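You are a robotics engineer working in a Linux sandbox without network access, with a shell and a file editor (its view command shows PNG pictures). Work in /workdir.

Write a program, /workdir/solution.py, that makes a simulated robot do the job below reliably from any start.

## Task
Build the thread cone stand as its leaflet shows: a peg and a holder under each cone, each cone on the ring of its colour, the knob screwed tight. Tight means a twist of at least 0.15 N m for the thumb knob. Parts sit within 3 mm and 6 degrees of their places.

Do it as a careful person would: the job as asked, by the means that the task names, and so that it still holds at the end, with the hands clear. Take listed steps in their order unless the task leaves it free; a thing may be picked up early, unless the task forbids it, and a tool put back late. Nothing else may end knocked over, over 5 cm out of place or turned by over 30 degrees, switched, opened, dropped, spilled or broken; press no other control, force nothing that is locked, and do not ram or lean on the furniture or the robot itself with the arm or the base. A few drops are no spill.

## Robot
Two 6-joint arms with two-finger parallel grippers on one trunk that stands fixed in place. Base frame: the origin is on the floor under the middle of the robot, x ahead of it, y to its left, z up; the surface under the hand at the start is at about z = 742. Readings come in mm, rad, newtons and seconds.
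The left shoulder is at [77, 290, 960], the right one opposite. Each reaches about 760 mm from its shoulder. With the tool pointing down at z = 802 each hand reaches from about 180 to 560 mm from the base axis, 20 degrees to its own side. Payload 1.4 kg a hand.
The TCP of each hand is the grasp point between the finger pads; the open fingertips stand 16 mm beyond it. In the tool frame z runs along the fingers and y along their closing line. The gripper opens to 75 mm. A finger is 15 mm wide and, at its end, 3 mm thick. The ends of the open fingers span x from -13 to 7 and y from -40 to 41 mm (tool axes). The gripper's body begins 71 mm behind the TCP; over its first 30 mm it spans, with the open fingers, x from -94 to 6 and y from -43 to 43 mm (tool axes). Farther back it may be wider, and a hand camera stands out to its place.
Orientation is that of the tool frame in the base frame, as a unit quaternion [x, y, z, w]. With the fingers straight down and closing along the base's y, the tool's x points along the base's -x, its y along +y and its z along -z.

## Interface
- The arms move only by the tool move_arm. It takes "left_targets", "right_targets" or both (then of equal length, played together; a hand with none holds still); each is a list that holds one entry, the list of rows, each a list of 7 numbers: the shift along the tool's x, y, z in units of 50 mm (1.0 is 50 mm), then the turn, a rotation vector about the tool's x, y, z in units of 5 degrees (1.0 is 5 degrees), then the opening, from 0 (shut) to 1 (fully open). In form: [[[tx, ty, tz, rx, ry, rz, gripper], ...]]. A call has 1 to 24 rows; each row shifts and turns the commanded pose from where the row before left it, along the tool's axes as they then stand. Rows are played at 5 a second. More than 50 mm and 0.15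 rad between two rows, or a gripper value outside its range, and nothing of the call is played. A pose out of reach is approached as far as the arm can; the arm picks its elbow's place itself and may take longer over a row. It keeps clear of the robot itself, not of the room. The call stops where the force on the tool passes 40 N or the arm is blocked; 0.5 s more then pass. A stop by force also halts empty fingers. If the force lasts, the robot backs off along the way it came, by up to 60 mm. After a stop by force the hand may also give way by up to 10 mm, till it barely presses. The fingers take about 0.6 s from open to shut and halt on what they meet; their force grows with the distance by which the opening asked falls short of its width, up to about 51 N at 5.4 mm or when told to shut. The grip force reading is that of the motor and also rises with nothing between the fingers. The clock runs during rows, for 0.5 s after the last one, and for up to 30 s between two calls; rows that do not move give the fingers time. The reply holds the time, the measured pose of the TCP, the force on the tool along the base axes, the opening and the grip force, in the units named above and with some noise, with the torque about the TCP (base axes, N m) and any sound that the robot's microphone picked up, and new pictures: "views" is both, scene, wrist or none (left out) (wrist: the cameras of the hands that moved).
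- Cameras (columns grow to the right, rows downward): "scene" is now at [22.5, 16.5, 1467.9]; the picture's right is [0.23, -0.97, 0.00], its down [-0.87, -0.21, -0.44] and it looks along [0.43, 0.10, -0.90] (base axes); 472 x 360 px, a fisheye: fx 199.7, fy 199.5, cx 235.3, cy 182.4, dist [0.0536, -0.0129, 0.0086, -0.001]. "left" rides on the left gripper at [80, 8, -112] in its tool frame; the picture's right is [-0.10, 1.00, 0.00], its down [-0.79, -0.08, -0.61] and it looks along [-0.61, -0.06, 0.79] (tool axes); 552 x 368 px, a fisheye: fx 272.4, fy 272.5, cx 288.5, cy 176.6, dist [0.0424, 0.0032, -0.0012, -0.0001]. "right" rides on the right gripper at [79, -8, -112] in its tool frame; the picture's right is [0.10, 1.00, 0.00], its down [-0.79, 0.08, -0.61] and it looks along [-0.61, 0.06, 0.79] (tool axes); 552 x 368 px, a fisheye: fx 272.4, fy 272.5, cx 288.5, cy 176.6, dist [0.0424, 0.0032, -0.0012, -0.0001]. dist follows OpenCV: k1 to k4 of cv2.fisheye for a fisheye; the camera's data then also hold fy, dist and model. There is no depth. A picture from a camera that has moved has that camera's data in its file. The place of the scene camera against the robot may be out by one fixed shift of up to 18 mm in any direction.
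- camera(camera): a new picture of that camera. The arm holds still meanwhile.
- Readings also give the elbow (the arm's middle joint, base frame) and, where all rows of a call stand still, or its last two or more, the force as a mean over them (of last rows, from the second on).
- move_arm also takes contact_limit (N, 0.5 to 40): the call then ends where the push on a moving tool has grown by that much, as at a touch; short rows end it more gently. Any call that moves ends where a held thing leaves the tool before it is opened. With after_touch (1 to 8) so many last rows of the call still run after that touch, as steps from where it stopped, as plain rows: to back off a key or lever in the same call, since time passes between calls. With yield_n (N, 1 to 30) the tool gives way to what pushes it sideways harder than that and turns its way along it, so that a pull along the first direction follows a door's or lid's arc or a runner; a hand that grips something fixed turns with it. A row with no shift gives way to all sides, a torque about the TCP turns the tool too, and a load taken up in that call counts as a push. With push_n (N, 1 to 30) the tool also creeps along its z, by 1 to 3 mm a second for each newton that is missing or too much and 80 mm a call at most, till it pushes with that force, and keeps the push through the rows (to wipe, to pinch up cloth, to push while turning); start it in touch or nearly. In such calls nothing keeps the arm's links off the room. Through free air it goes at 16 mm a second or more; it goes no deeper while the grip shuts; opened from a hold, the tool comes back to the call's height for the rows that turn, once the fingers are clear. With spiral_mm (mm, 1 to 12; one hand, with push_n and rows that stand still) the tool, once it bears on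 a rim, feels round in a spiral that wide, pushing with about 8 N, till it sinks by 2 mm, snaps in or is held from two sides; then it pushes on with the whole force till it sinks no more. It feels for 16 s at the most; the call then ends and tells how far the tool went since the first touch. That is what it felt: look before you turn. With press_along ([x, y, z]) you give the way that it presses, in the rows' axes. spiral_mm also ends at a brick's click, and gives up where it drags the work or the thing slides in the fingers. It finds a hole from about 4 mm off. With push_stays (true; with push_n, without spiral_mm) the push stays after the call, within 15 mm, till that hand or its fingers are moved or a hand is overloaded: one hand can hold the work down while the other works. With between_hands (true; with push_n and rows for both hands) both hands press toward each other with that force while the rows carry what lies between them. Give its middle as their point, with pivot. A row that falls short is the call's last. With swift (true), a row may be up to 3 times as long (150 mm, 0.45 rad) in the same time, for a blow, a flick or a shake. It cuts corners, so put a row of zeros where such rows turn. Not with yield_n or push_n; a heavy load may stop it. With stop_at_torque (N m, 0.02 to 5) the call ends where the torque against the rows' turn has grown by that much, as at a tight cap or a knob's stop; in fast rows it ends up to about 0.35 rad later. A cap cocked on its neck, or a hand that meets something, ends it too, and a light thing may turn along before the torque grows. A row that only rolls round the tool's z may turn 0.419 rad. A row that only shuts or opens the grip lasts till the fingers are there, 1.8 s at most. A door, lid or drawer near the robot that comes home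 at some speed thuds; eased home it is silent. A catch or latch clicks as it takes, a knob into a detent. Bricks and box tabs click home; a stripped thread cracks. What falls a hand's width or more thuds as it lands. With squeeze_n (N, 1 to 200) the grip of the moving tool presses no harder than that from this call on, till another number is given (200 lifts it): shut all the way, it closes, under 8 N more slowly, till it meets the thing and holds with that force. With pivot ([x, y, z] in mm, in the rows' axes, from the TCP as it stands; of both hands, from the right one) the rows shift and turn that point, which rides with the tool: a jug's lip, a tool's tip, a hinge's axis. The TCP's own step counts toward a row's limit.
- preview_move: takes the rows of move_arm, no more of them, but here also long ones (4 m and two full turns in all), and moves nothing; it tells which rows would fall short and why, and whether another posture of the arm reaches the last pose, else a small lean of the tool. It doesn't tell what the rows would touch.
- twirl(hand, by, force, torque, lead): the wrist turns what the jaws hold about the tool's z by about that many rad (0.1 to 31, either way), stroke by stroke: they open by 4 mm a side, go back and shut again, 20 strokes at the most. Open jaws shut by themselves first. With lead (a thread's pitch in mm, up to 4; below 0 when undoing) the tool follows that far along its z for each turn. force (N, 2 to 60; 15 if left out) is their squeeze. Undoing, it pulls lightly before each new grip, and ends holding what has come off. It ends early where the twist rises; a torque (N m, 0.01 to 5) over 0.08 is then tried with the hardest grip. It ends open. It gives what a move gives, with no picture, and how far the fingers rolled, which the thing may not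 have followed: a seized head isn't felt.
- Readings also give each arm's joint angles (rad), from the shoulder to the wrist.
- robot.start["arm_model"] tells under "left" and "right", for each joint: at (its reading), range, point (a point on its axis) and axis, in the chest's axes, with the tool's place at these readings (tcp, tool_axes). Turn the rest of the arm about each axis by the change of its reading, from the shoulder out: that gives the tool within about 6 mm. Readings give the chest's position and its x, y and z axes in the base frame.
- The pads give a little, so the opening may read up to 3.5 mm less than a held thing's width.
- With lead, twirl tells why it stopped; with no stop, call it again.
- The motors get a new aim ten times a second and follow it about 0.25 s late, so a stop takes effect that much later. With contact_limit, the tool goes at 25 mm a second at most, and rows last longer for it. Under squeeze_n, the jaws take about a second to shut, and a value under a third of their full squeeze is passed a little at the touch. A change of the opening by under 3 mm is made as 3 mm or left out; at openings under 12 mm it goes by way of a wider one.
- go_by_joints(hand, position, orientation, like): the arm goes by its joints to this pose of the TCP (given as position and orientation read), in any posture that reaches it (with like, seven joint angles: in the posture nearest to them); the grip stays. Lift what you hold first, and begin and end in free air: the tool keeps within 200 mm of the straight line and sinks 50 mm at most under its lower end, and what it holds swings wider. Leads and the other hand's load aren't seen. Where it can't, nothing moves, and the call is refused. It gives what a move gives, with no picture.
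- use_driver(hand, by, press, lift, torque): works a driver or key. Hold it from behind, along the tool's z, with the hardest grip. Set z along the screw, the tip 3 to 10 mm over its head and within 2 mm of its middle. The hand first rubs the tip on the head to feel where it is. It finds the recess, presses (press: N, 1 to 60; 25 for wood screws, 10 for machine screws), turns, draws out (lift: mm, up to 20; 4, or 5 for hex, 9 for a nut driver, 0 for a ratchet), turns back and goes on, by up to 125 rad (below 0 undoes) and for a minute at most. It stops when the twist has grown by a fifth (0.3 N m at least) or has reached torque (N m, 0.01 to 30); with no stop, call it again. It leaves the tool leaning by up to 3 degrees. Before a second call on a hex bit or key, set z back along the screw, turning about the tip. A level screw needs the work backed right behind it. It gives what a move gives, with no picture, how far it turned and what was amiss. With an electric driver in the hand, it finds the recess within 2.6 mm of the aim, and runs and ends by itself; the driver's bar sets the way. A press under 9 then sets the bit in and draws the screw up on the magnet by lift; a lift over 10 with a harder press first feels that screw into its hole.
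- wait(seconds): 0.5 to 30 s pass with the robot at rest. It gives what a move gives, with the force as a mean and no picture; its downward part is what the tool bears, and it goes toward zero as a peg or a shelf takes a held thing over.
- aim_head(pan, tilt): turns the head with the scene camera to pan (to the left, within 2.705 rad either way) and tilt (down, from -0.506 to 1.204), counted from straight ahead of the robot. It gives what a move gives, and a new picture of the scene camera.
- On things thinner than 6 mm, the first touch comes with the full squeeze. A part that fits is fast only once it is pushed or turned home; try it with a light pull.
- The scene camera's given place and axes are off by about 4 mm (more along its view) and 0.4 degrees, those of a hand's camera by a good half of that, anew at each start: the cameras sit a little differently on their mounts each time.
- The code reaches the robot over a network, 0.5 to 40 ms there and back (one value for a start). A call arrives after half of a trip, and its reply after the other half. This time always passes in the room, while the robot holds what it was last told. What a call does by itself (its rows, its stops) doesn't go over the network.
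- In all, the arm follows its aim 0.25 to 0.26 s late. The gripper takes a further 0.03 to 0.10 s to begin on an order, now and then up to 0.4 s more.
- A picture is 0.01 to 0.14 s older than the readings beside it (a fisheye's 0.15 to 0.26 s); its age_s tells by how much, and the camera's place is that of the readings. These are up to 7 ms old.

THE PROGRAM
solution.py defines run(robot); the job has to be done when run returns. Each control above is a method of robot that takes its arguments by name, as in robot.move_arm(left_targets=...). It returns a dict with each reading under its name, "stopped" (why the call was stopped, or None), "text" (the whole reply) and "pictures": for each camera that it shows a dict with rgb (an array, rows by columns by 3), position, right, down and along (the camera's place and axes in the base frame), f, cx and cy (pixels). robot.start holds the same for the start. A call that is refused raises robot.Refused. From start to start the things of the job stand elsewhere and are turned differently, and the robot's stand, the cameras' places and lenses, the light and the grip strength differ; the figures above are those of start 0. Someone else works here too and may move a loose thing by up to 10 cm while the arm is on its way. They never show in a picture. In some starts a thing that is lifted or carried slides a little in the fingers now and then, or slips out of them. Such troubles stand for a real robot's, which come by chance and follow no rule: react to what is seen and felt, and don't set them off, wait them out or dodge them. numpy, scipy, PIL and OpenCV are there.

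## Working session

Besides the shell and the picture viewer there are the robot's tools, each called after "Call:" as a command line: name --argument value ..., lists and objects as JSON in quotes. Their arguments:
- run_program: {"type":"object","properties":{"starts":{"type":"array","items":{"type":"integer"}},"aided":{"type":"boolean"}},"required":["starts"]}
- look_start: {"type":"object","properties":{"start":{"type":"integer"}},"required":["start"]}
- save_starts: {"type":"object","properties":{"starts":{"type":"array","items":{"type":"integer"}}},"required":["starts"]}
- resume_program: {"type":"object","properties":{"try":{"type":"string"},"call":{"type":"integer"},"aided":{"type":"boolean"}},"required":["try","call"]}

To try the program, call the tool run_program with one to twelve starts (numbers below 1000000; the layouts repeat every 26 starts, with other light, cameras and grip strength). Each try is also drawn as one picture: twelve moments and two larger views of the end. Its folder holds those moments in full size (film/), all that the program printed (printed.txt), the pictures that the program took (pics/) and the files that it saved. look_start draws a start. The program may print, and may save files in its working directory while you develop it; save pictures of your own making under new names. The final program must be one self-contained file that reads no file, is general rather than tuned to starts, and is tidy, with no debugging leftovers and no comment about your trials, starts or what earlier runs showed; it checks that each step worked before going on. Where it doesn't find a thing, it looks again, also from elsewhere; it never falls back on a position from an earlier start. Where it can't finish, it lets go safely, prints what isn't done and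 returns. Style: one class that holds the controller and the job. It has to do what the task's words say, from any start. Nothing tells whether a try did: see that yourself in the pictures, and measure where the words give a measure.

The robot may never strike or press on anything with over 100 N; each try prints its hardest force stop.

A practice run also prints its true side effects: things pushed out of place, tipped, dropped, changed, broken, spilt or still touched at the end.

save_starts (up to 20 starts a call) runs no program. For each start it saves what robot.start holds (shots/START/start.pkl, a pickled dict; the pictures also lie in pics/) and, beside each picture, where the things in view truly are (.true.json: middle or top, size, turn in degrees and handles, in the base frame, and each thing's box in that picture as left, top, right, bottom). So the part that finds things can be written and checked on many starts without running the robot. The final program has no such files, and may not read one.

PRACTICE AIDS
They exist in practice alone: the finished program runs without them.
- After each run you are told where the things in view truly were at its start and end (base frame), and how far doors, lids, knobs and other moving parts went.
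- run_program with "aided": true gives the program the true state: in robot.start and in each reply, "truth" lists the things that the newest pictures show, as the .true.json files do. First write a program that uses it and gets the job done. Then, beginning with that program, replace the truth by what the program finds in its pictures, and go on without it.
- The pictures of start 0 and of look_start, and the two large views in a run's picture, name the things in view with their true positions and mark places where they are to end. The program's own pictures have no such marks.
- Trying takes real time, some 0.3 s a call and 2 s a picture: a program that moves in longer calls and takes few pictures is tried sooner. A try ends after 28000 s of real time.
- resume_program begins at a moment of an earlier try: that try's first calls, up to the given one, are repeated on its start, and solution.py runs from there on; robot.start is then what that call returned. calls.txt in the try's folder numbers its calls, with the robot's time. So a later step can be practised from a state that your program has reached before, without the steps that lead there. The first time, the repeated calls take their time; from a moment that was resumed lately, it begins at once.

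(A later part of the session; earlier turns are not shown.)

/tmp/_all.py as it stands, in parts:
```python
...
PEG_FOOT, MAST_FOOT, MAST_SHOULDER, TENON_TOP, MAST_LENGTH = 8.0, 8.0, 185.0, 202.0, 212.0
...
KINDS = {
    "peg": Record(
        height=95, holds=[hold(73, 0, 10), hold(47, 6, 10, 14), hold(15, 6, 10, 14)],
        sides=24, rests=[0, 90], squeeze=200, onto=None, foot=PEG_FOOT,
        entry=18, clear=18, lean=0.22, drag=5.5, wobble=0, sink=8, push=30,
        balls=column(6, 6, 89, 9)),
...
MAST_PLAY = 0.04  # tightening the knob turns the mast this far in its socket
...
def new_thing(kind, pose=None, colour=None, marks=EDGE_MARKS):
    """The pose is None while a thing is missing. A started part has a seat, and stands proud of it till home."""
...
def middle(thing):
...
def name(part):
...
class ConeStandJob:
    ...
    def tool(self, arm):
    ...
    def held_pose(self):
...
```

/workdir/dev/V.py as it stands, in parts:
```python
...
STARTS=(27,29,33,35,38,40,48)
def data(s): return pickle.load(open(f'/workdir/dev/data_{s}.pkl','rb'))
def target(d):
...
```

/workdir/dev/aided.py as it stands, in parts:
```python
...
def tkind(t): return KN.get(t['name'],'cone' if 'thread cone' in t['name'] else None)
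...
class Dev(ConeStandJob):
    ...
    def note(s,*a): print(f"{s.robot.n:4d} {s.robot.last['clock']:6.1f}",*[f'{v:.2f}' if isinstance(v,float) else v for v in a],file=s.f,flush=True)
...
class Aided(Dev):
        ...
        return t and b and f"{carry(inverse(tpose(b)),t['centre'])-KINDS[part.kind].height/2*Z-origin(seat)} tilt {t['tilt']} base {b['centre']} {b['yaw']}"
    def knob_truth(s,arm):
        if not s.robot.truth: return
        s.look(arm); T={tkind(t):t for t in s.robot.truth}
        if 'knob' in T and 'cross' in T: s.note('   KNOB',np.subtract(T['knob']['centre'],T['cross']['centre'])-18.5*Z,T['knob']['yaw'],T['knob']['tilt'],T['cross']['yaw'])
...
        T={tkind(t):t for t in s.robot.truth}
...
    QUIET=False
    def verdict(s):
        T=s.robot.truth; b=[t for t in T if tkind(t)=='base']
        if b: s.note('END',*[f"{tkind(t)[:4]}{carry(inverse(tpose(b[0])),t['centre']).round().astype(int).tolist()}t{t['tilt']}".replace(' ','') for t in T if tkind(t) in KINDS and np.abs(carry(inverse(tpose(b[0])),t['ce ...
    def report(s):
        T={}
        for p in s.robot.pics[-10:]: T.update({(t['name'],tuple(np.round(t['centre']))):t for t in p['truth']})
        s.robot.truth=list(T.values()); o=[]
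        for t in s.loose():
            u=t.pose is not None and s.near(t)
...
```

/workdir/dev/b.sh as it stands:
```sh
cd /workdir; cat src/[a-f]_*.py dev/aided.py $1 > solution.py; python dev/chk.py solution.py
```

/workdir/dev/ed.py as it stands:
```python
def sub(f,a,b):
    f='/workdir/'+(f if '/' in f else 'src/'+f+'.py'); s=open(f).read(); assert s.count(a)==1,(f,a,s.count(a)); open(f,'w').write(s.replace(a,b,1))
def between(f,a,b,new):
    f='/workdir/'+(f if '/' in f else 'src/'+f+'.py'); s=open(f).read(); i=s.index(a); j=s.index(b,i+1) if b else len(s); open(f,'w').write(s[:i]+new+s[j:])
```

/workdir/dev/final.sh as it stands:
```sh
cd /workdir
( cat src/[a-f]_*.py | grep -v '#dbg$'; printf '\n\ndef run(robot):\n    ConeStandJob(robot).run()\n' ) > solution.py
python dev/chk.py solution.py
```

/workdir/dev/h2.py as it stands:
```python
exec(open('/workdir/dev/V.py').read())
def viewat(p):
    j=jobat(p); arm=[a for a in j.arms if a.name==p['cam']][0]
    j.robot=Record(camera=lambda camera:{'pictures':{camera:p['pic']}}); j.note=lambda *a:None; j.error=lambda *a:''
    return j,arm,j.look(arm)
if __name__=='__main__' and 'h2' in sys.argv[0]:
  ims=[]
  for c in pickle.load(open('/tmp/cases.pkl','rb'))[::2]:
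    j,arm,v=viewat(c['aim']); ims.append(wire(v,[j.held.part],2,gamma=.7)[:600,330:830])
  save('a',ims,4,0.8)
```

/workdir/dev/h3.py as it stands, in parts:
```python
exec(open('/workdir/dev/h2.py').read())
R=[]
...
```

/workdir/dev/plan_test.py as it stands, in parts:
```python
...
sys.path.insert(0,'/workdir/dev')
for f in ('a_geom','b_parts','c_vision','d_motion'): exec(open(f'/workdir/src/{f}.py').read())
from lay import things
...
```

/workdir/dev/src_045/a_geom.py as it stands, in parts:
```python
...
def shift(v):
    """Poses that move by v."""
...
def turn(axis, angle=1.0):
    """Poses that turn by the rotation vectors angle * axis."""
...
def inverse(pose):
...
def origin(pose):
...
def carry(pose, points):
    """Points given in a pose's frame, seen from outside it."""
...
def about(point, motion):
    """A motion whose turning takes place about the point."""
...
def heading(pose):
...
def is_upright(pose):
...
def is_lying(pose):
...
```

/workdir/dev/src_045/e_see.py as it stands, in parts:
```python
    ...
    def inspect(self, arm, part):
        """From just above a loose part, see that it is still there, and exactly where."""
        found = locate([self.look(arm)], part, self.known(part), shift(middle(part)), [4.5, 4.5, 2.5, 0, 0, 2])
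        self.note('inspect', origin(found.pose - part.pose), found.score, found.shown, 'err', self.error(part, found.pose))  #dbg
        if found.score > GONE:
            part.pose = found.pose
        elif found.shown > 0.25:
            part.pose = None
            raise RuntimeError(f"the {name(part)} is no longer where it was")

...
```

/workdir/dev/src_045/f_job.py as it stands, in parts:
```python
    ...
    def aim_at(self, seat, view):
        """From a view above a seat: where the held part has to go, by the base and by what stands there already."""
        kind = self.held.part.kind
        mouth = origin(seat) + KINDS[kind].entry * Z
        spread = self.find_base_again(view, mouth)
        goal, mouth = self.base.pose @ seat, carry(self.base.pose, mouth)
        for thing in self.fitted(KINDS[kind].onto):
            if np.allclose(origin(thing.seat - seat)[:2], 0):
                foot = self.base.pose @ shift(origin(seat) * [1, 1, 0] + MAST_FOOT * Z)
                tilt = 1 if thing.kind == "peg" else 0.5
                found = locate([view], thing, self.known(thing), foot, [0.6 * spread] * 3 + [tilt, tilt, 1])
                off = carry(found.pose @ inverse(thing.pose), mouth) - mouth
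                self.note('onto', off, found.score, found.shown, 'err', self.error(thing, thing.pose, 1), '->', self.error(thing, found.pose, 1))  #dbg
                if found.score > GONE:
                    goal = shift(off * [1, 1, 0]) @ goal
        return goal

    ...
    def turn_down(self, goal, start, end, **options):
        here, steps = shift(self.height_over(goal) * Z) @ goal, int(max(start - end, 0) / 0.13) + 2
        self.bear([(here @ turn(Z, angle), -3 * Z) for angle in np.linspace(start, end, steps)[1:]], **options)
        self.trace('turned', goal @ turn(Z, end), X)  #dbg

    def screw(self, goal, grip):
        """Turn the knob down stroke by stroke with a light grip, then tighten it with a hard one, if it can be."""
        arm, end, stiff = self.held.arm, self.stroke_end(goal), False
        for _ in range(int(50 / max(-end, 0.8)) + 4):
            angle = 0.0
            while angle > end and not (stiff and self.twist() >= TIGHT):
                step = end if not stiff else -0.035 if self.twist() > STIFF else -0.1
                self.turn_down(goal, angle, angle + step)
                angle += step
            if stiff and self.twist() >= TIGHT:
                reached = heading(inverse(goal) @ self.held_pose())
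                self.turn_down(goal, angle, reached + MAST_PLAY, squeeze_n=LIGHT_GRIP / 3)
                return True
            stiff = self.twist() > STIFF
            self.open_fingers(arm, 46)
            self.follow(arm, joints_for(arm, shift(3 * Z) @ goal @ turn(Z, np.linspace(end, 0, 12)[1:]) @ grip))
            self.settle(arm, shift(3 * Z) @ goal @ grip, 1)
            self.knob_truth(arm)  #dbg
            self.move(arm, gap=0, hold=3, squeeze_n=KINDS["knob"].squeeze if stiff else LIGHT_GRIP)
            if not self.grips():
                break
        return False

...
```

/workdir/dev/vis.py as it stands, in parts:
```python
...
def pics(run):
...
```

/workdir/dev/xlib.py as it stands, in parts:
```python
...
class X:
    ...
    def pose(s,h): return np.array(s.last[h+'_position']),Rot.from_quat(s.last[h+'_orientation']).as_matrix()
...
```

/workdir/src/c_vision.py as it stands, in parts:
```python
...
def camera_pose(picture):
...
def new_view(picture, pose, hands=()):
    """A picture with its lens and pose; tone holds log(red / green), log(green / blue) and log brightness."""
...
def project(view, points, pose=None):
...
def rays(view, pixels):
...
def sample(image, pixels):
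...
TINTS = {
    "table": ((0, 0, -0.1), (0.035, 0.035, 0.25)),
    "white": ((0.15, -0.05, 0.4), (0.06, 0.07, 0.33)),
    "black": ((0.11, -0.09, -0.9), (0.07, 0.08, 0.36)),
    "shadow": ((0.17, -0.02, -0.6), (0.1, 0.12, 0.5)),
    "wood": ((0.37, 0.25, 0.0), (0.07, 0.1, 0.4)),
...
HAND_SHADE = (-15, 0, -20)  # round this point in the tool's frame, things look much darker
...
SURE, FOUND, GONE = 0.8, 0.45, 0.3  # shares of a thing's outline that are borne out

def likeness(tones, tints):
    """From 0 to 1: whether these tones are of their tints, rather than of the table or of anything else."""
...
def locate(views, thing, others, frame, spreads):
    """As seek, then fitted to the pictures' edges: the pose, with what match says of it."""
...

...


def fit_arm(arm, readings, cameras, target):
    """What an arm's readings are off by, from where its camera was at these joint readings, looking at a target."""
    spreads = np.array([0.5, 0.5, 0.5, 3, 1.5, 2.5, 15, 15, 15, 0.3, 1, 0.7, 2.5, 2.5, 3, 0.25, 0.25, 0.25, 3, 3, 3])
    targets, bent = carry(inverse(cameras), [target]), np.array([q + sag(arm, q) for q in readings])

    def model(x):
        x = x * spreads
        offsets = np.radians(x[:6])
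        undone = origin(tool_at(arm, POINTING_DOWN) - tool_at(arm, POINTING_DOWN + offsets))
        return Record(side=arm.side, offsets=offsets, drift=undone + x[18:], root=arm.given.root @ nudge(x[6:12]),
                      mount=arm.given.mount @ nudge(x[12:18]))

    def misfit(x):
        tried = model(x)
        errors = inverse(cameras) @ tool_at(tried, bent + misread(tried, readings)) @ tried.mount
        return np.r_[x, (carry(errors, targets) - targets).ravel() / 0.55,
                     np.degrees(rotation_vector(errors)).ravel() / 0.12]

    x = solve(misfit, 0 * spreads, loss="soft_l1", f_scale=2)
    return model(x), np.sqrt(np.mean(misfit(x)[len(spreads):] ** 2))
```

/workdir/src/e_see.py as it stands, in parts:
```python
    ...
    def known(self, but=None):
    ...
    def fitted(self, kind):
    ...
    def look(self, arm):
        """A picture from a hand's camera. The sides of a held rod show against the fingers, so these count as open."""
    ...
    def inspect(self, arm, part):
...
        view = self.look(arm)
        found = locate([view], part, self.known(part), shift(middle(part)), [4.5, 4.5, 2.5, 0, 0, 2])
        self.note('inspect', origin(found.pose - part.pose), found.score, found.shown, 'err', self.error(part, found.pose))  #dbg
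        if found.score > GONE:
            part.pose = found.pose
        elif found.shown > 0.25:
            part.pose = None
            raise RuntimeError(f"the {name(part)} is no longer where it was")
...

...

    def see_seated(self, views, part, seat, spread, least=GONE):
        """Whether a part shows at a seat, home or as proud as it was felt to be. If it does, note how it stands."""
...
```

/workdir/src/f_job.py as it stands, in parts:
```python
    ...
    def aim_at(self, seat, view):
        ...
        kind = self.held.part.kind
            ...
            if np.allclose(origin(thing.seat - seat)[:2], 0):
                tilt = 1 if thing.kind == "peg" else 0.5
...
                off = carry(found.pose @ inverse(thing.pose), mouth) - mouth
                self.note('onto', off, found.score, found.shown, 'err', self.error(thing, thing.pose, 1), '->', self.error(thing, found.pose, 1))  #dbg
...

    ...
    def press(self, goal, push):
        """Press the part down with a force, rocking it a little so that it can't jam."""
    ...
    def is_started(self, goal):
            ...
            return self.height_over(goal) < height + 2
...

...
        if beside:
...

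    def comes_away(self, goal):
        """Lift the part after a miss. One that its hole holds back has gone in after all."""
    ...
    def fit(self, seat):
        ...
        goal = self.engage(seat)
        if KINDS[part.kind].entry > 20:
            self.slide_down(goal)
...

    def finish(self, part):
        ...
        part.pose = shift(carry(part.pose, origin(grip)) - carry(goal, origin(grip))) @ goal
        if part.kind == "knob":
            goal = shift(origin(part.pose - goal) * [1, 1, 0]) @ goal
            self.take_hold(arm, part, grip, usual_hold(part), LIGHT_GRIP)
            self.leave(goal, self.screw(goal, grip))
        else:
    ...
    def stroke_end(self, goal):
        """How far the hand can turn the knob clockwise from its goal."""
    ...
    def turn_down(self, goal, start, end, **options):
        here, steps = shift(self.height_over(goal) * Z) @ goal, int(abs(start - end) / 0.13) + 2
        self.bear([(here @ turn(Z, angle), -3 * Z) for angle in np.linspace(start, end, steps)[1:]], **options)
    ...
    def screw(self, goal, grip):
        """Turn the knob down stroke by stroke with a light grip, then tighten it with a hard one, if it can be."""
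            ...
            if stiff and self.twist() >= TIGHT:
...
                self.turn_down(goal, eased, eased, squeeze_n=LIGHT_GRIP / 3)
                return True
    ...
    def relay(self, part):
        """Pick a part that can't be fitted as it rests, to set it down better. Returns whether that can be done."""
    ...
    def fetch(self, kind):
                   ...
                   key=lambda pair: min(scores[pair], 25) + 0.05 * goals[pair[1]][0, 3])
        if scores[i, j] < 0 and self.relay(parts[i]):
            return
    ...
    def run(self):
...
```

```bash
cd /workdir && diff -r src dev/src_045 && cat > /tmp/e1.py <<'E'
exec(open('/workdir/dev/ed.py').read())
sub('c_vision','''def fit_arm(arm,''','''def hole_depth(view, part):
    """How much darker the upper end of a standing part is in its middle than round that."""
    circles = np.multiply.outer([1, 3, 7], turn(Z, np.arange(12) * np.pi / 6)[:, :3, 0])
    light = sample(view.tone, project(view, middle(part) + KINDS[part.kind].height / 2 * Z + circles))[..., 2]
    return np.median(light[-1]) - light[:-1].min()


def fit_arm(arm,''')
sub('e_see','''        """From just above a loose part, see that it is still there, and exactly where."""
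        found = locate([self.look(arm)], part,''','''        """From just above a loose part, see that it is still there, exactly where, and the knob's way up."""
        view = self.look(arm)
        found = locate([view], part,''')
sub('e_see','''            raise RuntimeError(f"the {name(part)} is no longer where it was")

''','''            raise RuntimeError(f"the {name(part)} is no longer where it was")
        if part.kind == "knob" and found.score > GONE and not is_lying(part.pose):
            self.note('HOLE', hole_depth(view, part), part.pose[2, 2])  #dbg
            if (hole_depth(view, part) > HOLE_DARK) == is_upright(part.pose):
                part.pose = about(middle(part), turn(X, np.pi)) @ part.pose
                raise RuntimeError("the knob is the other way up")

    def find_fitted(self, view, thing, spreads):
        """Find a part of the stand, which can lean with the rod that bears it."""
        foot = self.base.pose @ shift(origin(thing.seat) * [1, 1, 0] + MAST_FOOT * Z)
        return locate([view], thing, self.known(thing), foot, spreads)

''')
sub('c_vision','''SURE, FOUND, GONE =''','''HOLE_DARK = 0.35  # the knob's hole is at least this much darker than its face
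SURE, FOUND, GONE =''')
sub('f_job','''                foot = self.base.pose @ shift(origin(seat) * [1, 1, 0] + MAST_FOOT * Z)
                tilt = 1 if thing.kind == "peg" else 0.5
                found = locate([view], thing, self.known(thing), foot, [0.6 * spread] * 3 + [tilt, tilt, 1])
''','''                tilt = 1 if thing.kind == "peg" else 0.5
                found = self.find_fitted(view, thing, [0.6 * spread] * 3 + [tilt, tilt, 1])
''')
sub('f_job','''        return height <= spec.entry - spec.sink

''','''        return height <= spec.entry - spec.sink and (self.held.part.kind != "knob" or self.takes_thread(goal))

    def takes_thread(self, goal):
        """Give the knob its first turn and see that it is on the screw. If it is beside that, turn it back."""
        arm, end = self.held.arm, self.stroke_end(goal)
        self.turn_down(goal, 0, end)
        cross = self.find_fitted(self.look(arm), self.fitted("cross")[0], [2] * 6)
        *aside, _ = origin(inverse(cross.pose) @ self.tool(arm) @ self.held.pose)
        beside = cross.score > FOUND and np.hypot(*aside) > 5
        self.note('THREAD', np.r_[aside, _], cross.score, cross.shown, self.on_stud())  #dbg
        if beside:
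            self.turn_down(goal, end, 0)
        return not beside

''')
sub('f_job','''        if part.kind == "knob":
            self.turn_down(goal, 0, self.stroke_end(goal))
        elif KINDS[part.kind].entry > 20:''','''        if KINDS[part.kind].entry > 20:''')
sub('f_job','int(max(start - end, 0) / 0.13) + 2','int(abs(start - end) / 0.13) + 2')
sub('f_job','''                reached = heading(inverse(goal) @ self.held_pose())
                self.turn_down(goal, angle, reached + MAST_PLAY, squeeze_n''','''                eased = heading(inverse(goal) @ self.held_pose()) + MAST_PLAY
                self.turn_down(goal, eased, eased, squeeze_n''')
sub('dev/aided.py','''    QUIET=False
''','''    def on_stud(s):
        T={tkind(t):t for t in s.robot.truth}
        return 'knob' in T and 'cross' in T and f"true {carry(turn(Z,-np.radians(T['cross']['yaw'])),np.subtract(T['knob']['centre'],T['cross']['centre']))-.5*Z} tilt {T['knob']['tilt']}/{T['cross']['tilt']}"
    QUIET=False
''')
E
python /tmp/e1.py; grep -n -A3 "def is_lying\|def is_upright\|def about" src/a_geom.py
cat > dev/s1.py <<'E'
exec(open('/workdir/dev/h2.py').read())
# upright knobs at inspect, and the cross seen from the knob's grip
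H=[];C=[]
for f in sorted(glob.glob('/workdir/runs/0[34]*/notes.txt')):
    L=open(f).read().split('\n'); run=f.split('/')[-2]
    k=[i for i,l in enumerate(L) if '===== knob' in l]
    if not k: continue
    ns=[int(l.split()[0]) for l in L[k[0]:] if ' inspect ' in l][:1]; vs=[int(l.split()[0]) for l in L[k[0]:] if ' KNOB ' in l][:1]
    for p in pics(run):
        try:
            if p['n'] in ns:
                j,arm,v=viewat(p); part=[t for t in j.things if t.kind=='knob'][0]
                part.pose=locate([v],part,j.known(part),shift(middle(part)),[4.5,4.5,2.5,0,0,2]).pose; H.append(round(float(hole_depth(v,part)),2))
            if p['n'] in vs:
                j,arm,v=viewat(p); c=j.fitted('cross')[0]; a=j.find_fitted(v,c,[2]*6); ref=a.pose; e=[]
                foot=origin(j.base.pose)+8*Z
                for w in (X,Y,-X,-Y):
                    c.pose=about(foot,turn(w,.075)@turn(Z,.06))@ref; b=j.find_fitted(v,c,[2]*6); e.append(np.linalg.norm(origin(b.pose-ref)))
                C.append(f"{a.score:.2f}/{max(e):.1f}")
        except Exception as e: print(run,repr(e)[:80])
print(H); print(*C)
E
time python dev/s1.py
```

```text
64:def about(point, motion):
65-    """A motion whose turning takes place about the point."""
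66-    return shift(point) @ motion @ shift(-np.asarray(point))
67-
--
73:def is_upright(pose):
74-    return pose[2, 2] > 0.5
75-
76-
77:def is_lying(pose):
78-    return abs(pose[2, 2]) < 0.5
79-
80-
[]
0.86/0.0 0.82/0.3
real	0m3.081s
user	0m2.284s
sys	0m0.330s
```

```bash
cd /workdir && ls runs/*/pics*.pkl | cut -d/ -f2 | uniq -c | tr -s ' \n' ' '; df -h . | tail -1; grep -A2 '===== knob' runs/040_start136/notes.txt | cut -c1-150; ls runs/040_start136; ls runs/040_start136/pics | grep png | tail -22 | tr '\n' ' '
```

```text
 1 023_start27 1 023_start29 1 023_start33 1 023_start35 1 023_start38 1 023_start40 1 023_start48 1 024_start11 1 024_start30 1 024_start31 1 026_start11 1 026_start30 1 027_start54 1 027_start59 1 027_start60 1 027_start64 1 027_start67 1 028_start53 1 028_start54 1 028_start55 1 028_start56 1 028_start57 1 028_start60 1 028_start64 1 028_start67 1 029_start54 1 029_start60 1 030_start54 1 030_start60 1 034_start117 1 035_start118 1 035_start121 1 037_start115 1 038_start131 1 038_start152 1 039_start152 1 041_start163 1 041_start175 4 044_start160 3 044_start162 4 044_start169 3 044_start172 /dev/vda        252G  4.4G   77G   6% /
 464  797.0 ===== knob left 30.00 40.63 [448.1 180.5 742. ] None
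 467  808.0 inspect [ 0.7  0.4 -0.5] 0.94 1.00 err [ 0.4 -0.2 -0.2] tilt 0.0/0
 470  812.7 gripped [ 0.7 -0.9 -0.2] 29.10 55.80
calls.txt
film.png
notes.txt
printed.txt
solution.pyls: cannot access 'runs/040_start136/pics': No such file or directory
```

```bash
cd /workdir && cat > dev/s2.py <<'E'
exec(open('/workdir/dev/h2.py').read())
def load(f):
    d=json.load(open(f[:-3]+'json')); d['rgb']=cv2.imread(f)[...,::-1]; v=new_view(d,camera_pose(d))
    v.tone=v.tone-np.median(v.tone[20:130,210:370].reshape(-1,3),0); return v
def test(f):
    v=load(f); k=new_thing('knob'); m=cv2.blur(likeness(v.tone,TINTS['black']).astype('f4'),(35,35))[50:115,230:350]
    y,x=np.unravel_index(m.argmax(),m.shape); r=rays(v,[x+230,y+50]); 
    if r[2]>-.2: return
    p=origin(v.pose)+r*(752-v.pose[2,3])/r[2]; k.pose=shift(p-9.5*Z)
    a=locate([v],k,[new_thing('trunk',np.eye(4))],shift(p),[7,7,7,1,1,2]); k.pose=a.pose
    return a.score,hole_depth(v,k)
K={214:(430,184),215:(189,41),216:(367,383),217:(392,117),218:(639,277),219:(388,278)}
for s,xy in K.items():
    fs=sorted(glob.glob(f'/workdir/runs/045_start{s}/pics/*t.png'),key=lambda f:int(os.path.basename(f).split('_')[0]))
    o=[]
    for f in fs:
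        n=int(os.path.basename(f).split('_')[0]); d=json.load(open(f[:-3]+'json'))
        if n>450 and d['position'][2]<930:
            r=test(f)
            if r and r[0]>.6: o.append(f'{n}:{r[0]:.2f}/{r[1]:.2f}')
    print(s,*o)
o=[]
for s in STARTS:
    for d in data(s):
        if d['tool'] is not None and d['truth'] and any(tkind(t) in KINDS for t in d['truth']) and target(d).kind=='knob' and d['tool'][2,3]<830:
            v=new_view(d['pic'],d['pose']); v.tone=v.tone-np.median(v.tone[20:130,210:370].reshape(-1,3),0); k=target(d)
            a=locate([v],k,[new_thing('trunk',np.eye(4))],shift(middle(k)),[4.5,4.5,2.5,0,0,2]); k.pose=a.pose; o.append(f'{s}:{a.score:.2f}/{hole_depth(v,k):.2f}')
print(*o)
E
time python dev/s2.py
```

```text
214 470:0.81/1.43 475:0.66/0.75 497:0.91/0.04
215 491:0.78/1.20 516:0.92/0.05
216 472:0.79/1.18 477:0.66/0.53 497:0.97/0.04 502:0.88/0.02
217 520:0.77/1.12 543:0.93/0.02 548:0.87/0.11
218 482:0.84/1.20 488:0.61/-0.00 507:0.95/0.03 513:0.86/0.03 572:0.94/1.41 577:0.82/0.57 729:0.81/1.32 731:0.96/1.31 756:0.95/1.32 761:0.87/0.15 911:0.91/1.19 913:0.96/1.25 937:0.95/1.33 942:0.84/0.55 1084:0.89/1.35 1086:0.96/1.32 1110:0.96/1.36 1116:0.88/0.99 1260:0.85/1.40 1262:0.96/1.30 1286:0.96/1.28 1291:0.86/0.63 1433:0.86/1.21 1435:0.95/1.27 1461:0.96/1.25 1466:0.86/0.80 1605:0.95/1.13 1607:0.97/1.32 1632:0.96/1.32 1637:0.86/0.60 1782:0.77/1.17 1784:0.96/1.13 1809:0.96/1.14 1815:0.68/0.06 1958:0.82/1.07 1960:0.96/1.12 1985:0.96/1.15 1991:0.90/1.03 2138:0.95/1.17 2140:0.96/1.23
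219 510:0.94/0.03 515:0.82/0.09
27:0.83/0.07 29:0.89/0.03 33:0.00/0.09 35:0.96/0.04 38:0.96/0.06 40:0.93/0.05 48:0.76/0.06
real	0m8.828s
user	0m7.337s
sys	0m0.412s
```

```bash
cd /workdir && sed -i 's/^HOLE_DARK = 0.35/HOLE_DARK = 0.45/' src/c_vision.py && cat > dev/m12.py <<'E'
class KnobTest(Aided):
    stage=0; attempt=0
    def fetch(s,kind):
        k=[t for t in s.things if t.kind=='knob'][0]
        if kind=='knob' and s.stage==0 and k.pose is not None:
            s.stage=1; k.pose=about(middle(k),turn(X,np.pi))@k.pose; s.note('TROUBLE pretend upside down')
        return Aided.fetch(s,kind)
    def inspect(s,arm,part):
        if s.stage==1:
            s.stage=2; keep=HOLE_DARK; globals()['HOLE_DARK']=-9
            try: return Aided.inspect(s,arm,part)
            finally: globals()['HOLE_DARK']=keep
        return Aided.inspect(s,arm,part)
    def hook_in(s,goal,way):
        if s.held.part.kind=='knob':
            s.attempt+=1
            if s.attempt<3: s.note('TROUBLE injected offset'); goal=shift([-9*way,6*np.cross(Z,way)][s.attempt-1])@goal
        return Aided.hook_in(s,goal,way)
    def is_started(s,goal):
        if s.held.part.kind=='knob' and s.attempt<3:
            s.press(goal,4); return s.takes_thread(goal)
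        return Aided.is_started(s,goal)
    def knob_truth(s,arm): pass
def main(job):
    job.__class__=KnobTest; job.LIMIT=1300
    for t in job.things:
        if t.kind in ('peg','holder','cone'): t.home=True
    job.QUIET=True
    job.run()
E
sh dev/b.sh dev/m12.py
```

```text
unused time
```

Call:
run_program --starts '[218,131,152,165]' --aided true

```text
start 218: the program ran to its end; ended at 1462 s after 865 calls; force stops 0; side effects: none; picture: runs/047_start218/film.png
truly, at the start (base frame, mm): cone stand base middle [466.0, -17.0, 753.0], turned -169.0 degrees; spool peg middle [507.0, 349.0, 794.0], turned -87.0 degrees; cone holder middle [257.0, 163.0, 754.0], turned -98.0 degrees; red thread cone middle [462.0, -278.0, 797.0], turned 165.0 degrees; spool peg middle [510.0, 299.0, 794.0], turned -87.0 degrees; cone holder middle [399.0, 144.0, 754.0], turned 41.0 degrees; yellow thread cone middle [476.0, -368.0, 797.0], turned -157.0 degrees; spool peg middle [513.0, 249.0, 794.0], turned -87.0 degrees; cone holder middle [281.0, -72.0, 754.0], turned -27.0 degrees; green thread cone middle [270.0, -163.0, 797.0], turned 167.0 degrees; spool peg middle [516.0, 199.0, 794.0], turned -87.0 degrees; cone holder middle [561.0, 453.0, 754.0], turned -121.0 degrees; blue thread cone middle [567.0, -194.0, 797.0], turned 52.0 degrees; square mast middle [518.0, 149.0, 852.0], turned -87.0 degrees; thread guide cross middle [323.0, -297.0, 749.0], turned 16.0 degrees; thumb knob middle [639.0, 277.0, 750.0], turned -75.0 degrees
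truly, at the end (base frame, mm): cone stand base middle [466.0, -17.0, 753.0], turned -169.0 degrees; spool peg middle [507.0, 349.0, 794.0], turned -87.0 degrees; cone holder middle [257.0, 163.0, 754.0], turned -98.0 degrees; red thread cone middle [462.0, -278.0, 797.0], turned 165.0 degrees; spool peg middle [509.0, 299.0, 794.0], turned -87.0 degrees; cone holder middle [399.0, 144.0, 754.0], turned 41.0 degrees; yellow thread cone middle [476.0, -368.0, 797.0], turned -157.0 degrees; spool peg middle [512.0, 249.0, 794.0], turned -87.0 degrees; cone holder middle [281.0, -72.0, 754.0], turned -27.0 degrees; green thread cone middle [270.0, -163.0, 797.0], turned 167.0 degrees; spool peg middle [515.0, 199.0, 794.0], turned -87.0 degrees; cone holder middle [561.0, 453.0, 754.0], turned -121.0 degrees; blue thread cone middle [567.0, -194.0, 797.0], turned 52.0 degrees; square mast middle [466.0, -17.0, 854.0], turned -169.0 degrees; thread guide cross middle [466.0, -17.0, 942.0], turned 11.0 degrees; thumb knob middle [412.0, 358.0, 756.0], turned -7.0 degrees
Looking again, because the knob did not go in.
Looking again, because the knob did not go in.
Looking again, because the knob did not go in.
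Looking again, because the knob did not go in.

start 131: the program ran to its end; ended at 838 s after 417 calls; force stops 0; side effects: none; picture: runs/047_start131/film.png
truly, at the start (base frame, mm): cone stand base middle [493.0, -108.0, 750.0], turned 0.0 degrees; spool peg middle [536.0, 248.0, 791.0], turned -102.0 degrees; cone holder middle [301.0, 113.0, 751.0], turned -100.0 degrees; red thread cone middle [478.0, -281.0, 794.0], turned 29.0 degrees; spool peg middle [526.0, 199.0, 791.0], turned -102.0 degrees; cone holder middle [274.0, -45.0, 751.0], turned -104.0 degrees; yellow thread cone middle [283.0, -241.0, 794.0], turned 38.0 degrees; spool peg middle [515.0, 150.0, 791.0], turned -102.0 degrees; cone holder middle [275.0, -119.0, 751.0], turned -177.0 degrees; green thread cone middle [489.0, -406.0, 794.0], turned -101.0 degrees; spool peg middle [505.0, 101.0, 791.0], turned -102.0 degrees; cone holder middle [623.0, 80.0, 751.0], turned 85.0 degrees; blue thread cone middle [375.0, -504.0, 794.0], turned -40.0 degrees; square mast middle [495.0, 52.0, 849.0], turned -102.0 degrees; thread guide cross middle [305.0, -378.0, 746.0], turned -180.0 degrees; thumb knob middle [494.0, 318.0, 747.0], turned 69.0 degrees
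truly, at the end (base frame, mm): cone stand base middle [493.0, -108.0, 750.0], turned 0.0 degrees; red thread cone middle [478.0, -281.0, 794.0], turned 29.0 degrees; yellow thread cone middle [283.0, -241.0, 794.0], turned 38.0 degrees; cone holder middle [275.0, -119.0, 751.0], turned -177.0 degrees; green thread cone middle [489.0, -406.0, 794.0], turned -101.0 degrees; blue thread cone middle [375.0, -504.0, 794.0], turned -40.0 degrees; square mast middle [493.0, -108.0, 851.0], turned 179.0 degrees; thread guide cross middle [493.0, -108.0, 939.0], turned 89.0 degrees; thumb knob middle [493.0, -108.0, 958.0], turned -99.0 degrees
Looking again, because the knob is the other way up.
The stand is built.

start 152: the program ran to its end; ended at 1497 s after 853 calls; force stops 0; side effects: none; picture: runs/047_start152/film.png
truly, at the start (base frame, mm): cone stand base middle [388.0, 68.0, 747.0], turned -87.0 degrees; spool peg middle [463.0, 448.0, 788.0], turned -98.0 degrees; cone holder middle [560.0, 216.0, 748.0], turned 62.0 degrees; red thread cone middle [486.0, -328.0, 791.0], turned -168.0 degrees; spool peg middle [456.0, 398.0, 788.0], turned -98.0 degrees; cone holder middle [236.0, 23.0, 748.0], turned 128.0 degrees; yellow thread cone middle [278.0, -142.0, 791.0], turned 88.0 degrees; spool peg middle [449.0, 349.0, 788.0], turned -98.0 degrees; cone holder middle [550.0, 120.0, 748.0], turned -157.0 degrees; green thread cone middle [367.0, -133.0, 791.0], turned -71.0 degrees; spool peg middle [442.0, 299.0, 788.0], turned -98.0 degrees; cone holder middle [317.0, 312.0, 748.0], turned 79.0 degrees; blue thread cone middle [536.0, -154.0, 791.0], turned -94.0 degrees; square mast middle [435.0, 250.0, 846.0], turned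 -98.0 degrees; thread guide cross middle [373.0, -321.0, 743.0], turned 96.0 degrees; thumb knob middle [223.0, 136.0, 744.0], turned 137.0 degrees
truly, at the end (base frame, mm): cone stand base middle [388.0, 68.0, 747.0], turned -87.0 degrees; spool peg middle [463.0, 448.0, 788.0], turned -98.0 degrees; cone holder middle [560.0, 216.0, 748.0], turned 62.0 degrees; red thread cone middle [486.0, -328.0, 791.0], turned -168.0 degrees; spool peg middle [456.0, 398.0, 788.0], turned -98.0 degrees; cone holder middle [236.0, 23.0, 748.0], turned 128.0 degrees; yellow thread cone middle [278.0, -142.0, 791.0], turned 88.0 degrees; spool peg middle [449.0, 349.0, 788.0], turned -98.0 degrees; green thread cone middle [367.0, -133.0, 791.0], turned -71.0 degrees; spool peg middle [442.0, 299.0, 788.0], turned -98.0 degrees; cone holder middle [317.0, 312.0, 748.0], turned 79.0 degrees; blue thread cone middle [536.0, -154.0, 791.0], turned -94.0 degrees; square mast middle [388.0, 68.0, 848.0], turned -87.0 degrees; thread guide cross middle [388.0, 68.0, 936.0], turned 93.0 degrees; thumb knob middle [282.0, -282.0, 749.0], turned -15.0 degrees
Looking again, because the knob did not go in.
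Looking again, because the knob did not go in.
Looking again, because the knob did not go in.
Looking again, because the knob did not go in.

start 165: the program ran to its end; ended at 1021 s after 533 calls; force stops 0; side effects: none; picture: runs/047_start165/film.png
truly, at the start (base frame, mm): cone stand base middle [401.0, -171.0, 755.0], turned -16.0 degrees; spool peg middle [645.0, 143.0, 796.0], turned -114.0 degrees; cone holder middle [433.0, 182.0, 756.0], turned 31.0 degrees; red thread cone middle [384.0, -531.0, 799.0], turned -113.0 degrees; spool peg middle [624.0, 97.0, 796.0], turned -114.0 degrees; cone holder middle [440.0, 280.0, 756.0], turned 32.0 degrees; yellow thread cone middle [549.0, -293.0, 799.0], turned 75.0 degrees; spool peg middle [604.0, 52.0, 796.0], turned -114.0 degrees; cone holder middle [432.0, 21.0, 756.0], turned -147.0 degrees; green thread cone middle [522.0, -451.0, 799.0], turned 164.0 degrees; spool peg middle [583.0, 6.0, 796.0], turned -114.0 degrees; cone holder middle [532.0, 338.0, 756.0], turned 101.0 degrees; blue thread cone middle [600.0, -185.0, 799.0], turned 42.0 degrees; square mast middle [563.0, -39.0, 854.0], turned -114.0 degrees; thread guide cross middle [274.0, -429.0, 751.0], turned -175.0 degrees; thumb knob middle [392.0, 117.0, 752.0], turned -112.0 degrees
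truly, at the end (base frame, mm): cone stand base middle [401.0, -171.0, 755.0], turned -16.0 degrees; cone holder middle [434.0, 180.0, 756.0], turned 30.0 degrees; red thread cone middle [384.0, -531.0, 799.0], turned -113.0 degrees; spool peg middle [624.0, 98.0, 796.0], turned -114.0 degrees; cone holder middle [440.0, 280.0, 756.0], turned 32.0 degrees; yellow thread cone middle [549.0, -293.0, 799.0], turned 75.0 degrees; spool peg middle [603.0, 52.0, 796.0], turned -114.0 degrees; cone holder middle [432.0, 21.0, 756.0], turned -147.0 degrees; green thread cone middle [522.0, -451.0, 799.0], turned 164.0 degrees; spool peg middle [583.0, 6.0, 796.0], turned -114.0 degrees; cone holder middle [532.0, 338.0, 756.0], turned 101.0 degrees; blue thread cone middle [600.0, -185.0, 799.0], turned 42.0 degrees; square mast middle [400.0, -171.0, 856.0], turned -106.0 degrees; thread guide cross middle [401.0, -171.0, 944.0], turned -105.0 degrees; thumb knob middle [400.0, -171.0, 963.0], turned -81.0 degrees
Looking again, because the knob did not go in.
Looking again, because the knob is the other way up.
The stand is built.
```

```bash
cd /workdir; sh dev/final.sh; for s in 218 131 152 165; do echo "== $s"; awk '/pretend/{f=1} f&&/RELAY|HOLE|THREAD|TROUBLE|inspect|=====|SLID|SEARCH|LOST|END/{print} f&&/ hold /&&(++n<5){print}' runs/047_start$s/notes.txt | head -27 | awk '{$2="";print}' | sed 's/\[ */[/g; s/  */ /g; s/\.0\b//g' | cut -c1-140 | paste -sd';'; done
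```

```text
== 218
126 TROUBLE pretend upside down;126 RELAY knob left [645.4 290.9 761. ] [425. 358.6 760.5] -51.76 13 90.00;129 inspect [-1.4 -1.5 2.7] 0.95 1.00 err [-0.1 0.8 2.7] tilt 180/0;129 HOLE 0.013935626 -1.00;137 hold [-0.2 -0.3 -0.3] [0. 0. -0.] 0.94 0.84 err [-0.8 1.7 3.6] tilt 179.7/0 -> [-1. 1.4 4. ] tilt 179.7/0 gap 28.90;146 ===== knob left 65.00 20.09 [424.4 359.8 756.6] None;149 inspect [-3.4 4.4 1.6] 0.97 1.00 err [0.5 5.4 0.7] tilt 90/90;155 hold [0.1 -0.3 -0.6] [0. -0. -0.] 0.90 0.91 err [0.1 6.1 1.5] tilt 90.2/90 -> [-0.2 6.7 1.4] tilt 90.2/90 gap 28.90;158 hold [-0.3 0. -0.1] [0. 0. 0.] 0.77 0.90 err [-0.1 0.4 -2. ] tilt 0.3/180 -> [-0.3 0.3 -2.1] tilt 0.3/180 gap 28.90;158 TROUBLE injected offset;174 THREAD [-2.6 -10.9 24.1] 0.61 0.97 true [2.1 10.8 26.5] tilt 179/3;177 hold [-0.2 -0. -0.1] [0. 0. 0.] 0.82 0.90 err [0.8 2.8 -2.1] tilt 0/180 -> [0.6 2.7 -2.3] tilt 0/180 gap 28.90;177 TROUBLE injected offset;196 THREAD [7.6 -2.5 24.2] 0.76 0.94 true [-6.5 3.3 26.5] tilt 179/3;299 TROUBLE the knob did not go in;330 ===== knob left 65.00 27.92 [418.3 364.1 758.2] None;334 inspect [1.1 1. 0.7] 0.98 1.00 err [-0.7 2.2 1. ] tilt 90/90;410 SLID [41.5 8. 47.9];466 TROUBLE the knob did not go in;497 ===== knob left 65.00 29.55 [420.9 371. 759. ] None;501 inspect [1. 2.5 -0.1] 0.97 1.00 err [0.8 4.7 0.8] tilt 90/90;648 TROUBLE the knob did not go in;679 ===== knob left 65.00 19.84 [427.6 375.3 758.8] None;683 inspect [0.7 3.2 0.7] 0.97 1.00 err [0. 7.1 1.5] tilt 90/90;742 SLID [39.7 19. 49.2];832 TROUBLE the knob did not go in;864 END mast[0,0,114]t0 cros[0,0,202]t0
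== 131
100 TROUBLE pretend upside down;100 RELAY knob left [494.8 324.8 761. ] [392.9 111.9 760.4] 14.39 13 90.00;103 inspect [-1.4 0.6 3.2] 0.97 1.00 err [2.8 0.3 2.4] tilt 180/0;103 HOLE 0.04322183 -1.00;111 hold [0.9 -0.1 -0.1] [-0. -0. -0.] 0.88 0.94 err [3.4 1. 3.3] tilt 179.1/0 -> [3.3 0.1 3.5] tilt 179.1/0 gap 28.50;120 RELAY knob left [392.6 114. 756.6] [387. 141.4 744.1] -44.63 13 0.00;122 inspect [-9.2 8.2 0.6] 0.91 0.89 err [3. 5. -0.1] tilt 90/88;131 hold [0.4 0.2 -1.1] [0. -0. -0.] 0.91 0.87 err [3.2 5. 0.3] tilt 88.6/90 -> [3.9 5.8 -0. ] tilt 88.6/90 gap 28.80;139 ===== knob right 20.00 41.65 [390.7 139.5 742. ] None;143 inspect [0.3 0.3 -1.4] 0.95 1.00 err [2.7 0.3 -2.2] tilt 0/180;143 HOLE 1.2646309 1.00;143 TROUBLE the knob is the other way up;164 RELAY knob left [390.9 140.5 759.6] [394.1 110.5 760.4] -54.31 13 90.00;167 inspect [-1.5 3.5 1.7] 0.97 1.00 err [-0.8 4.8 -0.5] tilt 180/180;167 HOLE 1.7744126 -1.00;175 hold [0.5 -0.1 -0. ] [-0. -0. -0.] 0.93 0.92 err [0.4 4.7 0.8] tilt 179.8/179 -> [0.3 5.2 0.9] tilt 179.8/179 gap 28.80;183 ===== knob left 65.00 27.77 [395.7 112.7 756.6] None;185 inspect [-0.9 4.2 -0.3] 0.87 1.00 err [-1.6 3. -2. ] tilt 90/90;191 hold [0.3 -0.5 -1. ] [0. -0. 0.] 0.68 0.88 err [-0.8 2.7 -0.7] tilt 90.2/90 -> [-0.5 3.9 -1. ] tilt 90.2/90 gap 28.80;194 TROUBLE injected offset;211 THREAD [8.4 0.6 27.5] 0.78 0.97 true [-4.9 -1.3 26.5] tilt 0/2;214 SLID [44. 44.5 56.3];216 TROUBLE injected offset;235 THREAD [0.9 -8.7 27. ] 0.70 0.94 true [0.6 7. 27.5] tilt 7/2;272 THREAD [1.9 -0.5 22.8] 0.74 0.95 true [1. 0. 24.5] tilt 0/0;277 ===== FINISH knob right 30.00 66.65;416 END mast[0,0,114]t0 cros[0,0,202]t0 knob[0,0,221]t0
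== 152
120 TROUBLE pretend upside down;120 RELAY knob right [319.1 210.4 761. ] [392.2 -306.7 760.4] -45.46 13 90.00;122 inspect [-1. -1.3 0.8] 0.83 0.84 err [1.5 2.3 0.3] tilt 180/0;122 HOLE 0.056984305 -1.00;127 hold [-0.1 -0.1 -0.6] [-0. 0. 0.] 0.85 0.77 err [2.3 2.4 0.9] tilt 179.2/1 -> [2.4 2.4 1.5] tilt 179.2/1 gap 28.80;136 ===== knob right 65.00 27.59 [393.3 -305.4 756.6] None;139 inspect [-9.8 3.1 1. ] 0.95 1.00 err [0.5 1.5 0.6] tilt 90/86;145 hold [-0.1 -0.3 0.1] [-0. -0. -0.] 0.93 0.87 err [1.3 1.7 0.6] tilt 90.4/87 -> [0.9 1.7 0.7] tilt 90.3/87 gap 29.00;148 hold [0.1 -0.1 0. ] [-0. -0. -0.] 0.96 0.88 err [0.9 -0.6 -2.8] tilt 0.3/176 -> [1. -0.5 -2.8] tilt 0.3/176 gap 29.00;148 TROUBLE injected offset;165 THREAD [-13.8 3.8 24.7] 0.73 0.99 true [2.6 11.9 28.5] tilt 175/4;168 hold [0. 0.1 -0. ] [-0. -0. -0.] 0.96 0.88 err [1.2 0.2 -2.8] tilt 0.4/176 -> [1.1 0.2 -2.8] tilt 0.4/176 gap 28.80;168 TROUBLE injected offset;184 THREAD [-5.6 -0.9 24.7] 0.71 0.96 true [-0.8 3. 27.5] tilt 175/3;289 TROUBLE the knob did not go in;321 ===== knob right 65.00 28.89 [379.9 -300.9 757.6] None;324 inspect [1.6 1.4 -0. ] 0.91 1.00 err [1.3 2.8 0.5] tilt 90/90;466 TROUBLE the knob did not go in;498 ===== knob right 65.00 28.88 [372.8 -298.9 757.5] None;501 inspect [1.4 0.2 0.6] 0.92 1.00 err [-0.8 2.8 1.1] tilt 90/90;639 TROUBLE the knob did not go in;671 ===== knob right 65.00 29.67 [356. -296. 758.1] None;674 inspect [1.6 0.7 -0.4] 0.95 1.00 err [0.1 2.8 0.8] tilt 90/90;818 TROUBLE the knob did not go in;851 LOST knob [357.7 -296.9 757.8] 0.00 1.00;851 SEARCH knob False [289.5 -288.6 751.5] 1.00 0.70 1.00;852 END mast[0,0,114]t0 cros[0,0,202]t0
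== 165
108 TROUBLE pretend upside down;108 RELAY knob left [393.2 122.8 761. ] [349.9 99.5 760.4] 14.04 13 90.00;112 inspect [-0.3 1.3 2.2] 0.97 1.00 err [-0.5 0.8 1.6] tilt 180/0;112 HOLE 0.113777876 -1.00;118 hold [-0.2 -0.3 -0.1] [-0. -0. -0.] 0.93 0.92 err [-0. 1.3 2.5] tilt 179.7/0 -> [-0.4 1.3 2.6] tilt 179.7/0 gap 28.80;127 ===== knob left 65.00 20.84 [349.3 98.3 756.6] None;129 inspect [-9.9 2.8 1.9] 0.92 1.00 err [-3.5 -1.2 1.5] tilt 90/90;136 hold [-0.3 0.1 0.7] [0. 0. -0.] 0.92 0.87 err [-3.4 -1.4 1.1] tilt 90.1/90 -> [-3. -0.8 1.4] tilt 90.2/90 gap 28.80;138 hold [-0.5 -0.3 0.2] [0. 0. 0.] 0.90 0.88 err [-1.5 1.1 -3.3] tilt 0.4/180 -> [-2. 0.8 -3.1] tilt 0.4/180 gap 28.80;138 TROUBLE injected offset;157 THREAD [-6.4 -1.8 24.4] 0.76 0.97 true [5.5 2.6 26.5] tilt 179/2;160 hold [-0.1 -0.1 -0.1] [-0. 0. 0.] 0.92 0.88 err [-2.4 0.7 -2. ] tilt 0.7/180 -> [-2.5 0.6 -2.1] tilt 0.7/180 gap 28.80;160 TROUBLE injected offset;178 THREAD [6.2 9. 24. ] 0.75 0.98 true [-5.1 -7.7 26.5] tilt 180/4;286 TROUBLE the knob did not go in;317 RELAY knob left [327.7 111. 758.5] [352.7 2.4 744.1] -47.58 13 0.00;320 inspect [-0.4 -0.9 -0.2] 0.90 1.00 err [-1.1 1.3 1.3] tilt 90/90;335 ===== knob right 10.00 42.28 [355.3 0.5 742. ] None;339 inspect [-7. 4.4 -1.5] 0.96 1.00 err [1.5 3.1 -2. ] tilt 0/180;339 HOLE 1.6031388 1.00;339 TROUBLE the knob is the other way up;360 RELAY knob right [348.2 5.9 759.5] [360.5 30.8 760.4] -46.87 13 90.00;364 inspect [-1.2 -0.3 1. ] 0.96 1.00 err [-0.3 3.3 -1. ] tilt 180/180;364 HOLE 0.65146875 -1.00;380 ===== knob right 65.00 27.60 [362.6 29.5 756.6] None;382 inspect [-2.5 -1.9 0.5] 0.86 1.00 err [-1. 4.1 0.1] tilt 90/90;406 THREAD [-0.8 -0.6 24. ] 0.69 0.95 true [0. 0. 23.5] tilt 0/0
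```

```bash
cd /workdir && cat > /tmp/e2.py <<'E'
exec(open('/workdir/dev/ed.py').read())
sub('c_vision','HOLE_DARK = 0.45','HOLE_DARK = 0.35')
sub('f_job','''        if scores[i, j] < 0 and self.relay(parts[i]):''','''        hole_unseen = kind == "knob" and is_lying(parts[i].pose)
        if (scores[i, j] < 0 or hole_unseen) and self.relay(parts[i]):''')
E
python /tmp/e2.py; sh dev/b.sh dev/m12.py
```

```text
unused time
```

Call:
run_program --starts '[218,152]' --aided true

```text
start 218: the program ran to its end; ended at 908 s after 479 calls; force stops 0; side effects: none; picture: runs/048_start218/film.png
truly, at the start (base frame, mm): cone stand base middle [466.0, -17.0, 753.0], turned -169.0 degrees; spool peg middle [507.0, 349.0, 794.0], turned -87.0 degrees; cone holder middle [257.0, 163.0, 754.0], turned -98.0 degrees; red thread cone middle [462.0, -278.0, 797.0], turned 165.0 degrees; spool peg middle [510.0, 299.0, 794.0], turned -87.0 degrees; cone holder middle [399.0, 144.0, 754.0], turned 41.0 degrees; yellow thread cone middle [476.0, -368.0, 797.0], turned -157.0 degrees; spool peg middle [513.0, 249.0, 794.0], turned -87.0 degrees; cone holder middle [281.0, -72.0, 754.0], turned -27.0 degrees; green thread cone middle [270.0, -163.0, 797.0], turned 167.0 degrees; spool peg middle [516.0, 199.0, 794.0], turned -87.0 degrees; cone holder middle [561.0, 453.0, 754.0], turned -121.0 degrees; blue thread cone middle [567.0, -194.0, 797.0], turned 52.0 degrees; square mast middle [518.0, 149.0, 852.0], turned -87.0 degrees; thread guide cross middle [323.0, -297.0, 749.0], turned 16.0 degrees; thumb knob middle [639.0, 277.0, 750.0], turned -75.0 degrees
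truly, at the end (base frame, mm): cone stand base middle [466.0, -17.0, 753.0], turned -169.0 degrees; red thread cone middle [462.0, -278.0, 797.0], turned 165.0 degrees; yellow thread cone middle [476.0, -368.0, 797.0], turned -157.0 degrees; cone holder middle [281.0, -72.0, 754.0], turned -27.0 degrees; green thread cone middle [270.0, -163.0, 797.0], turned 167.0 degrees; blue thread cone middle [567.0, -194.0, 797.0], turned 52.0 degrees; square mast middle [466.0, -17.0, 854.0], turned -169.0 degrees; thread guide cross middle [466.0, -17.0, 942.0], turned 11.0 degrees; thumb knob middle [466.0, -17.0, 961.0], turned -109.0 degrees
Looking again, because the knob is the other way up.
The stand is built.

start 152: the program ran to its end; ended at 876 s after 439 calls; force stops 0; side effects: none; picture: runs/048_start152/film.png
truly, at the start (base frame, mm): cone stand base middle [388.0, 68.0, 747.0], turned -87.0 degrees; spool peg middle [463.0, 448.0, 788.0], turned -98.0 degrees; cone holder middle [560.0, 216.0, 748.0], turned 62.0 degrees; red thread cone middle [486.0, -328.0, 791.0], turned -168.0 degrees; spool peg middle [456.0, 398.0, 788.0], turned -98.0 degrees; cone holder middle [236.0, 23.0, 748.0], turned 128.0 degrees; yellow thread cone middle [278.0, -142.0, 791.0], turned 88.0 degrees; spool peg middle [449.0, 349.0, 788.0], turned -98.0 degrees; cone holder middle [550.0, 120.0, 748.0], turned -157.0 degrees; green thread cone middle [367.0, -133.0, 791.0], turned -71.0 degrees; spool peg middle [442.0, 299.0, 788.0], turned -98.0 degrees; cone holder middle [317.0, 312.0, 748.0], turned 79.0 degrees; blue thread cone middle [536.0, -154.0, 791.0], turned -94.0 degrees; square mast middle [435.0, 250.0, 846.0], turned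 -98.0 degrees; thread guide cross middle [373.0, -321.0, 743.0], turned 96.0 degrees; thumb knob middle [223.0, 136.0, 744.0], turned 137.0 degrees
truly, at the end (base frame, mm): cone stand base middle [388.0, 68.0, 747.0], turned -87.0 degrees; spool peg middle [463.0, 448.0, 788.0], turned -98.0 degrees; cone holder middle [560.0, 216.0, 748.0], turned 62.0 degrees; red thread cone middle [491.0, -329.0, 791.0], turned -168.0 degrees; spool peg middle [456.0, 398.0, 788.0], turned -98.0 degrees; cone holder middle [236.0, 23.0, 748.0], turned 128.0 degrees; yellow thread cone middle [278.0, -142.0, 791.0], turned 88.0 degrees; spool peg middle [449.0, 349.0, 788.0], turned -98.0 degrees; cone holder middle [550.0, 120.0, 748.0], turned -157.0 degrees; green thread cone middle [367.0, -133.0, 791.0], turned -71.0 degrees; spool peg middle [442.0, 299.0, 788.0], turned -98.0 degrees; cone holder middle [317.0, 312.0, 748.0], turned 79.0 degrees; blue thread cone middle [536.0, -154.0, 791.0], turned -94.0 degrees; square mast middle [388.0, 68.0, 848.0], turned -87.0 degrees; thread guide cross middle [387.0, 68.0, 936.0], turned 93.0 degrees; thumb knob middle [388.0, 68.0, 955.0], turned 89.0 degrees
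Looking again, because the knob is the other way up.
Looking again, because the knob can't be fitted as it is held.
The stand is built.
```

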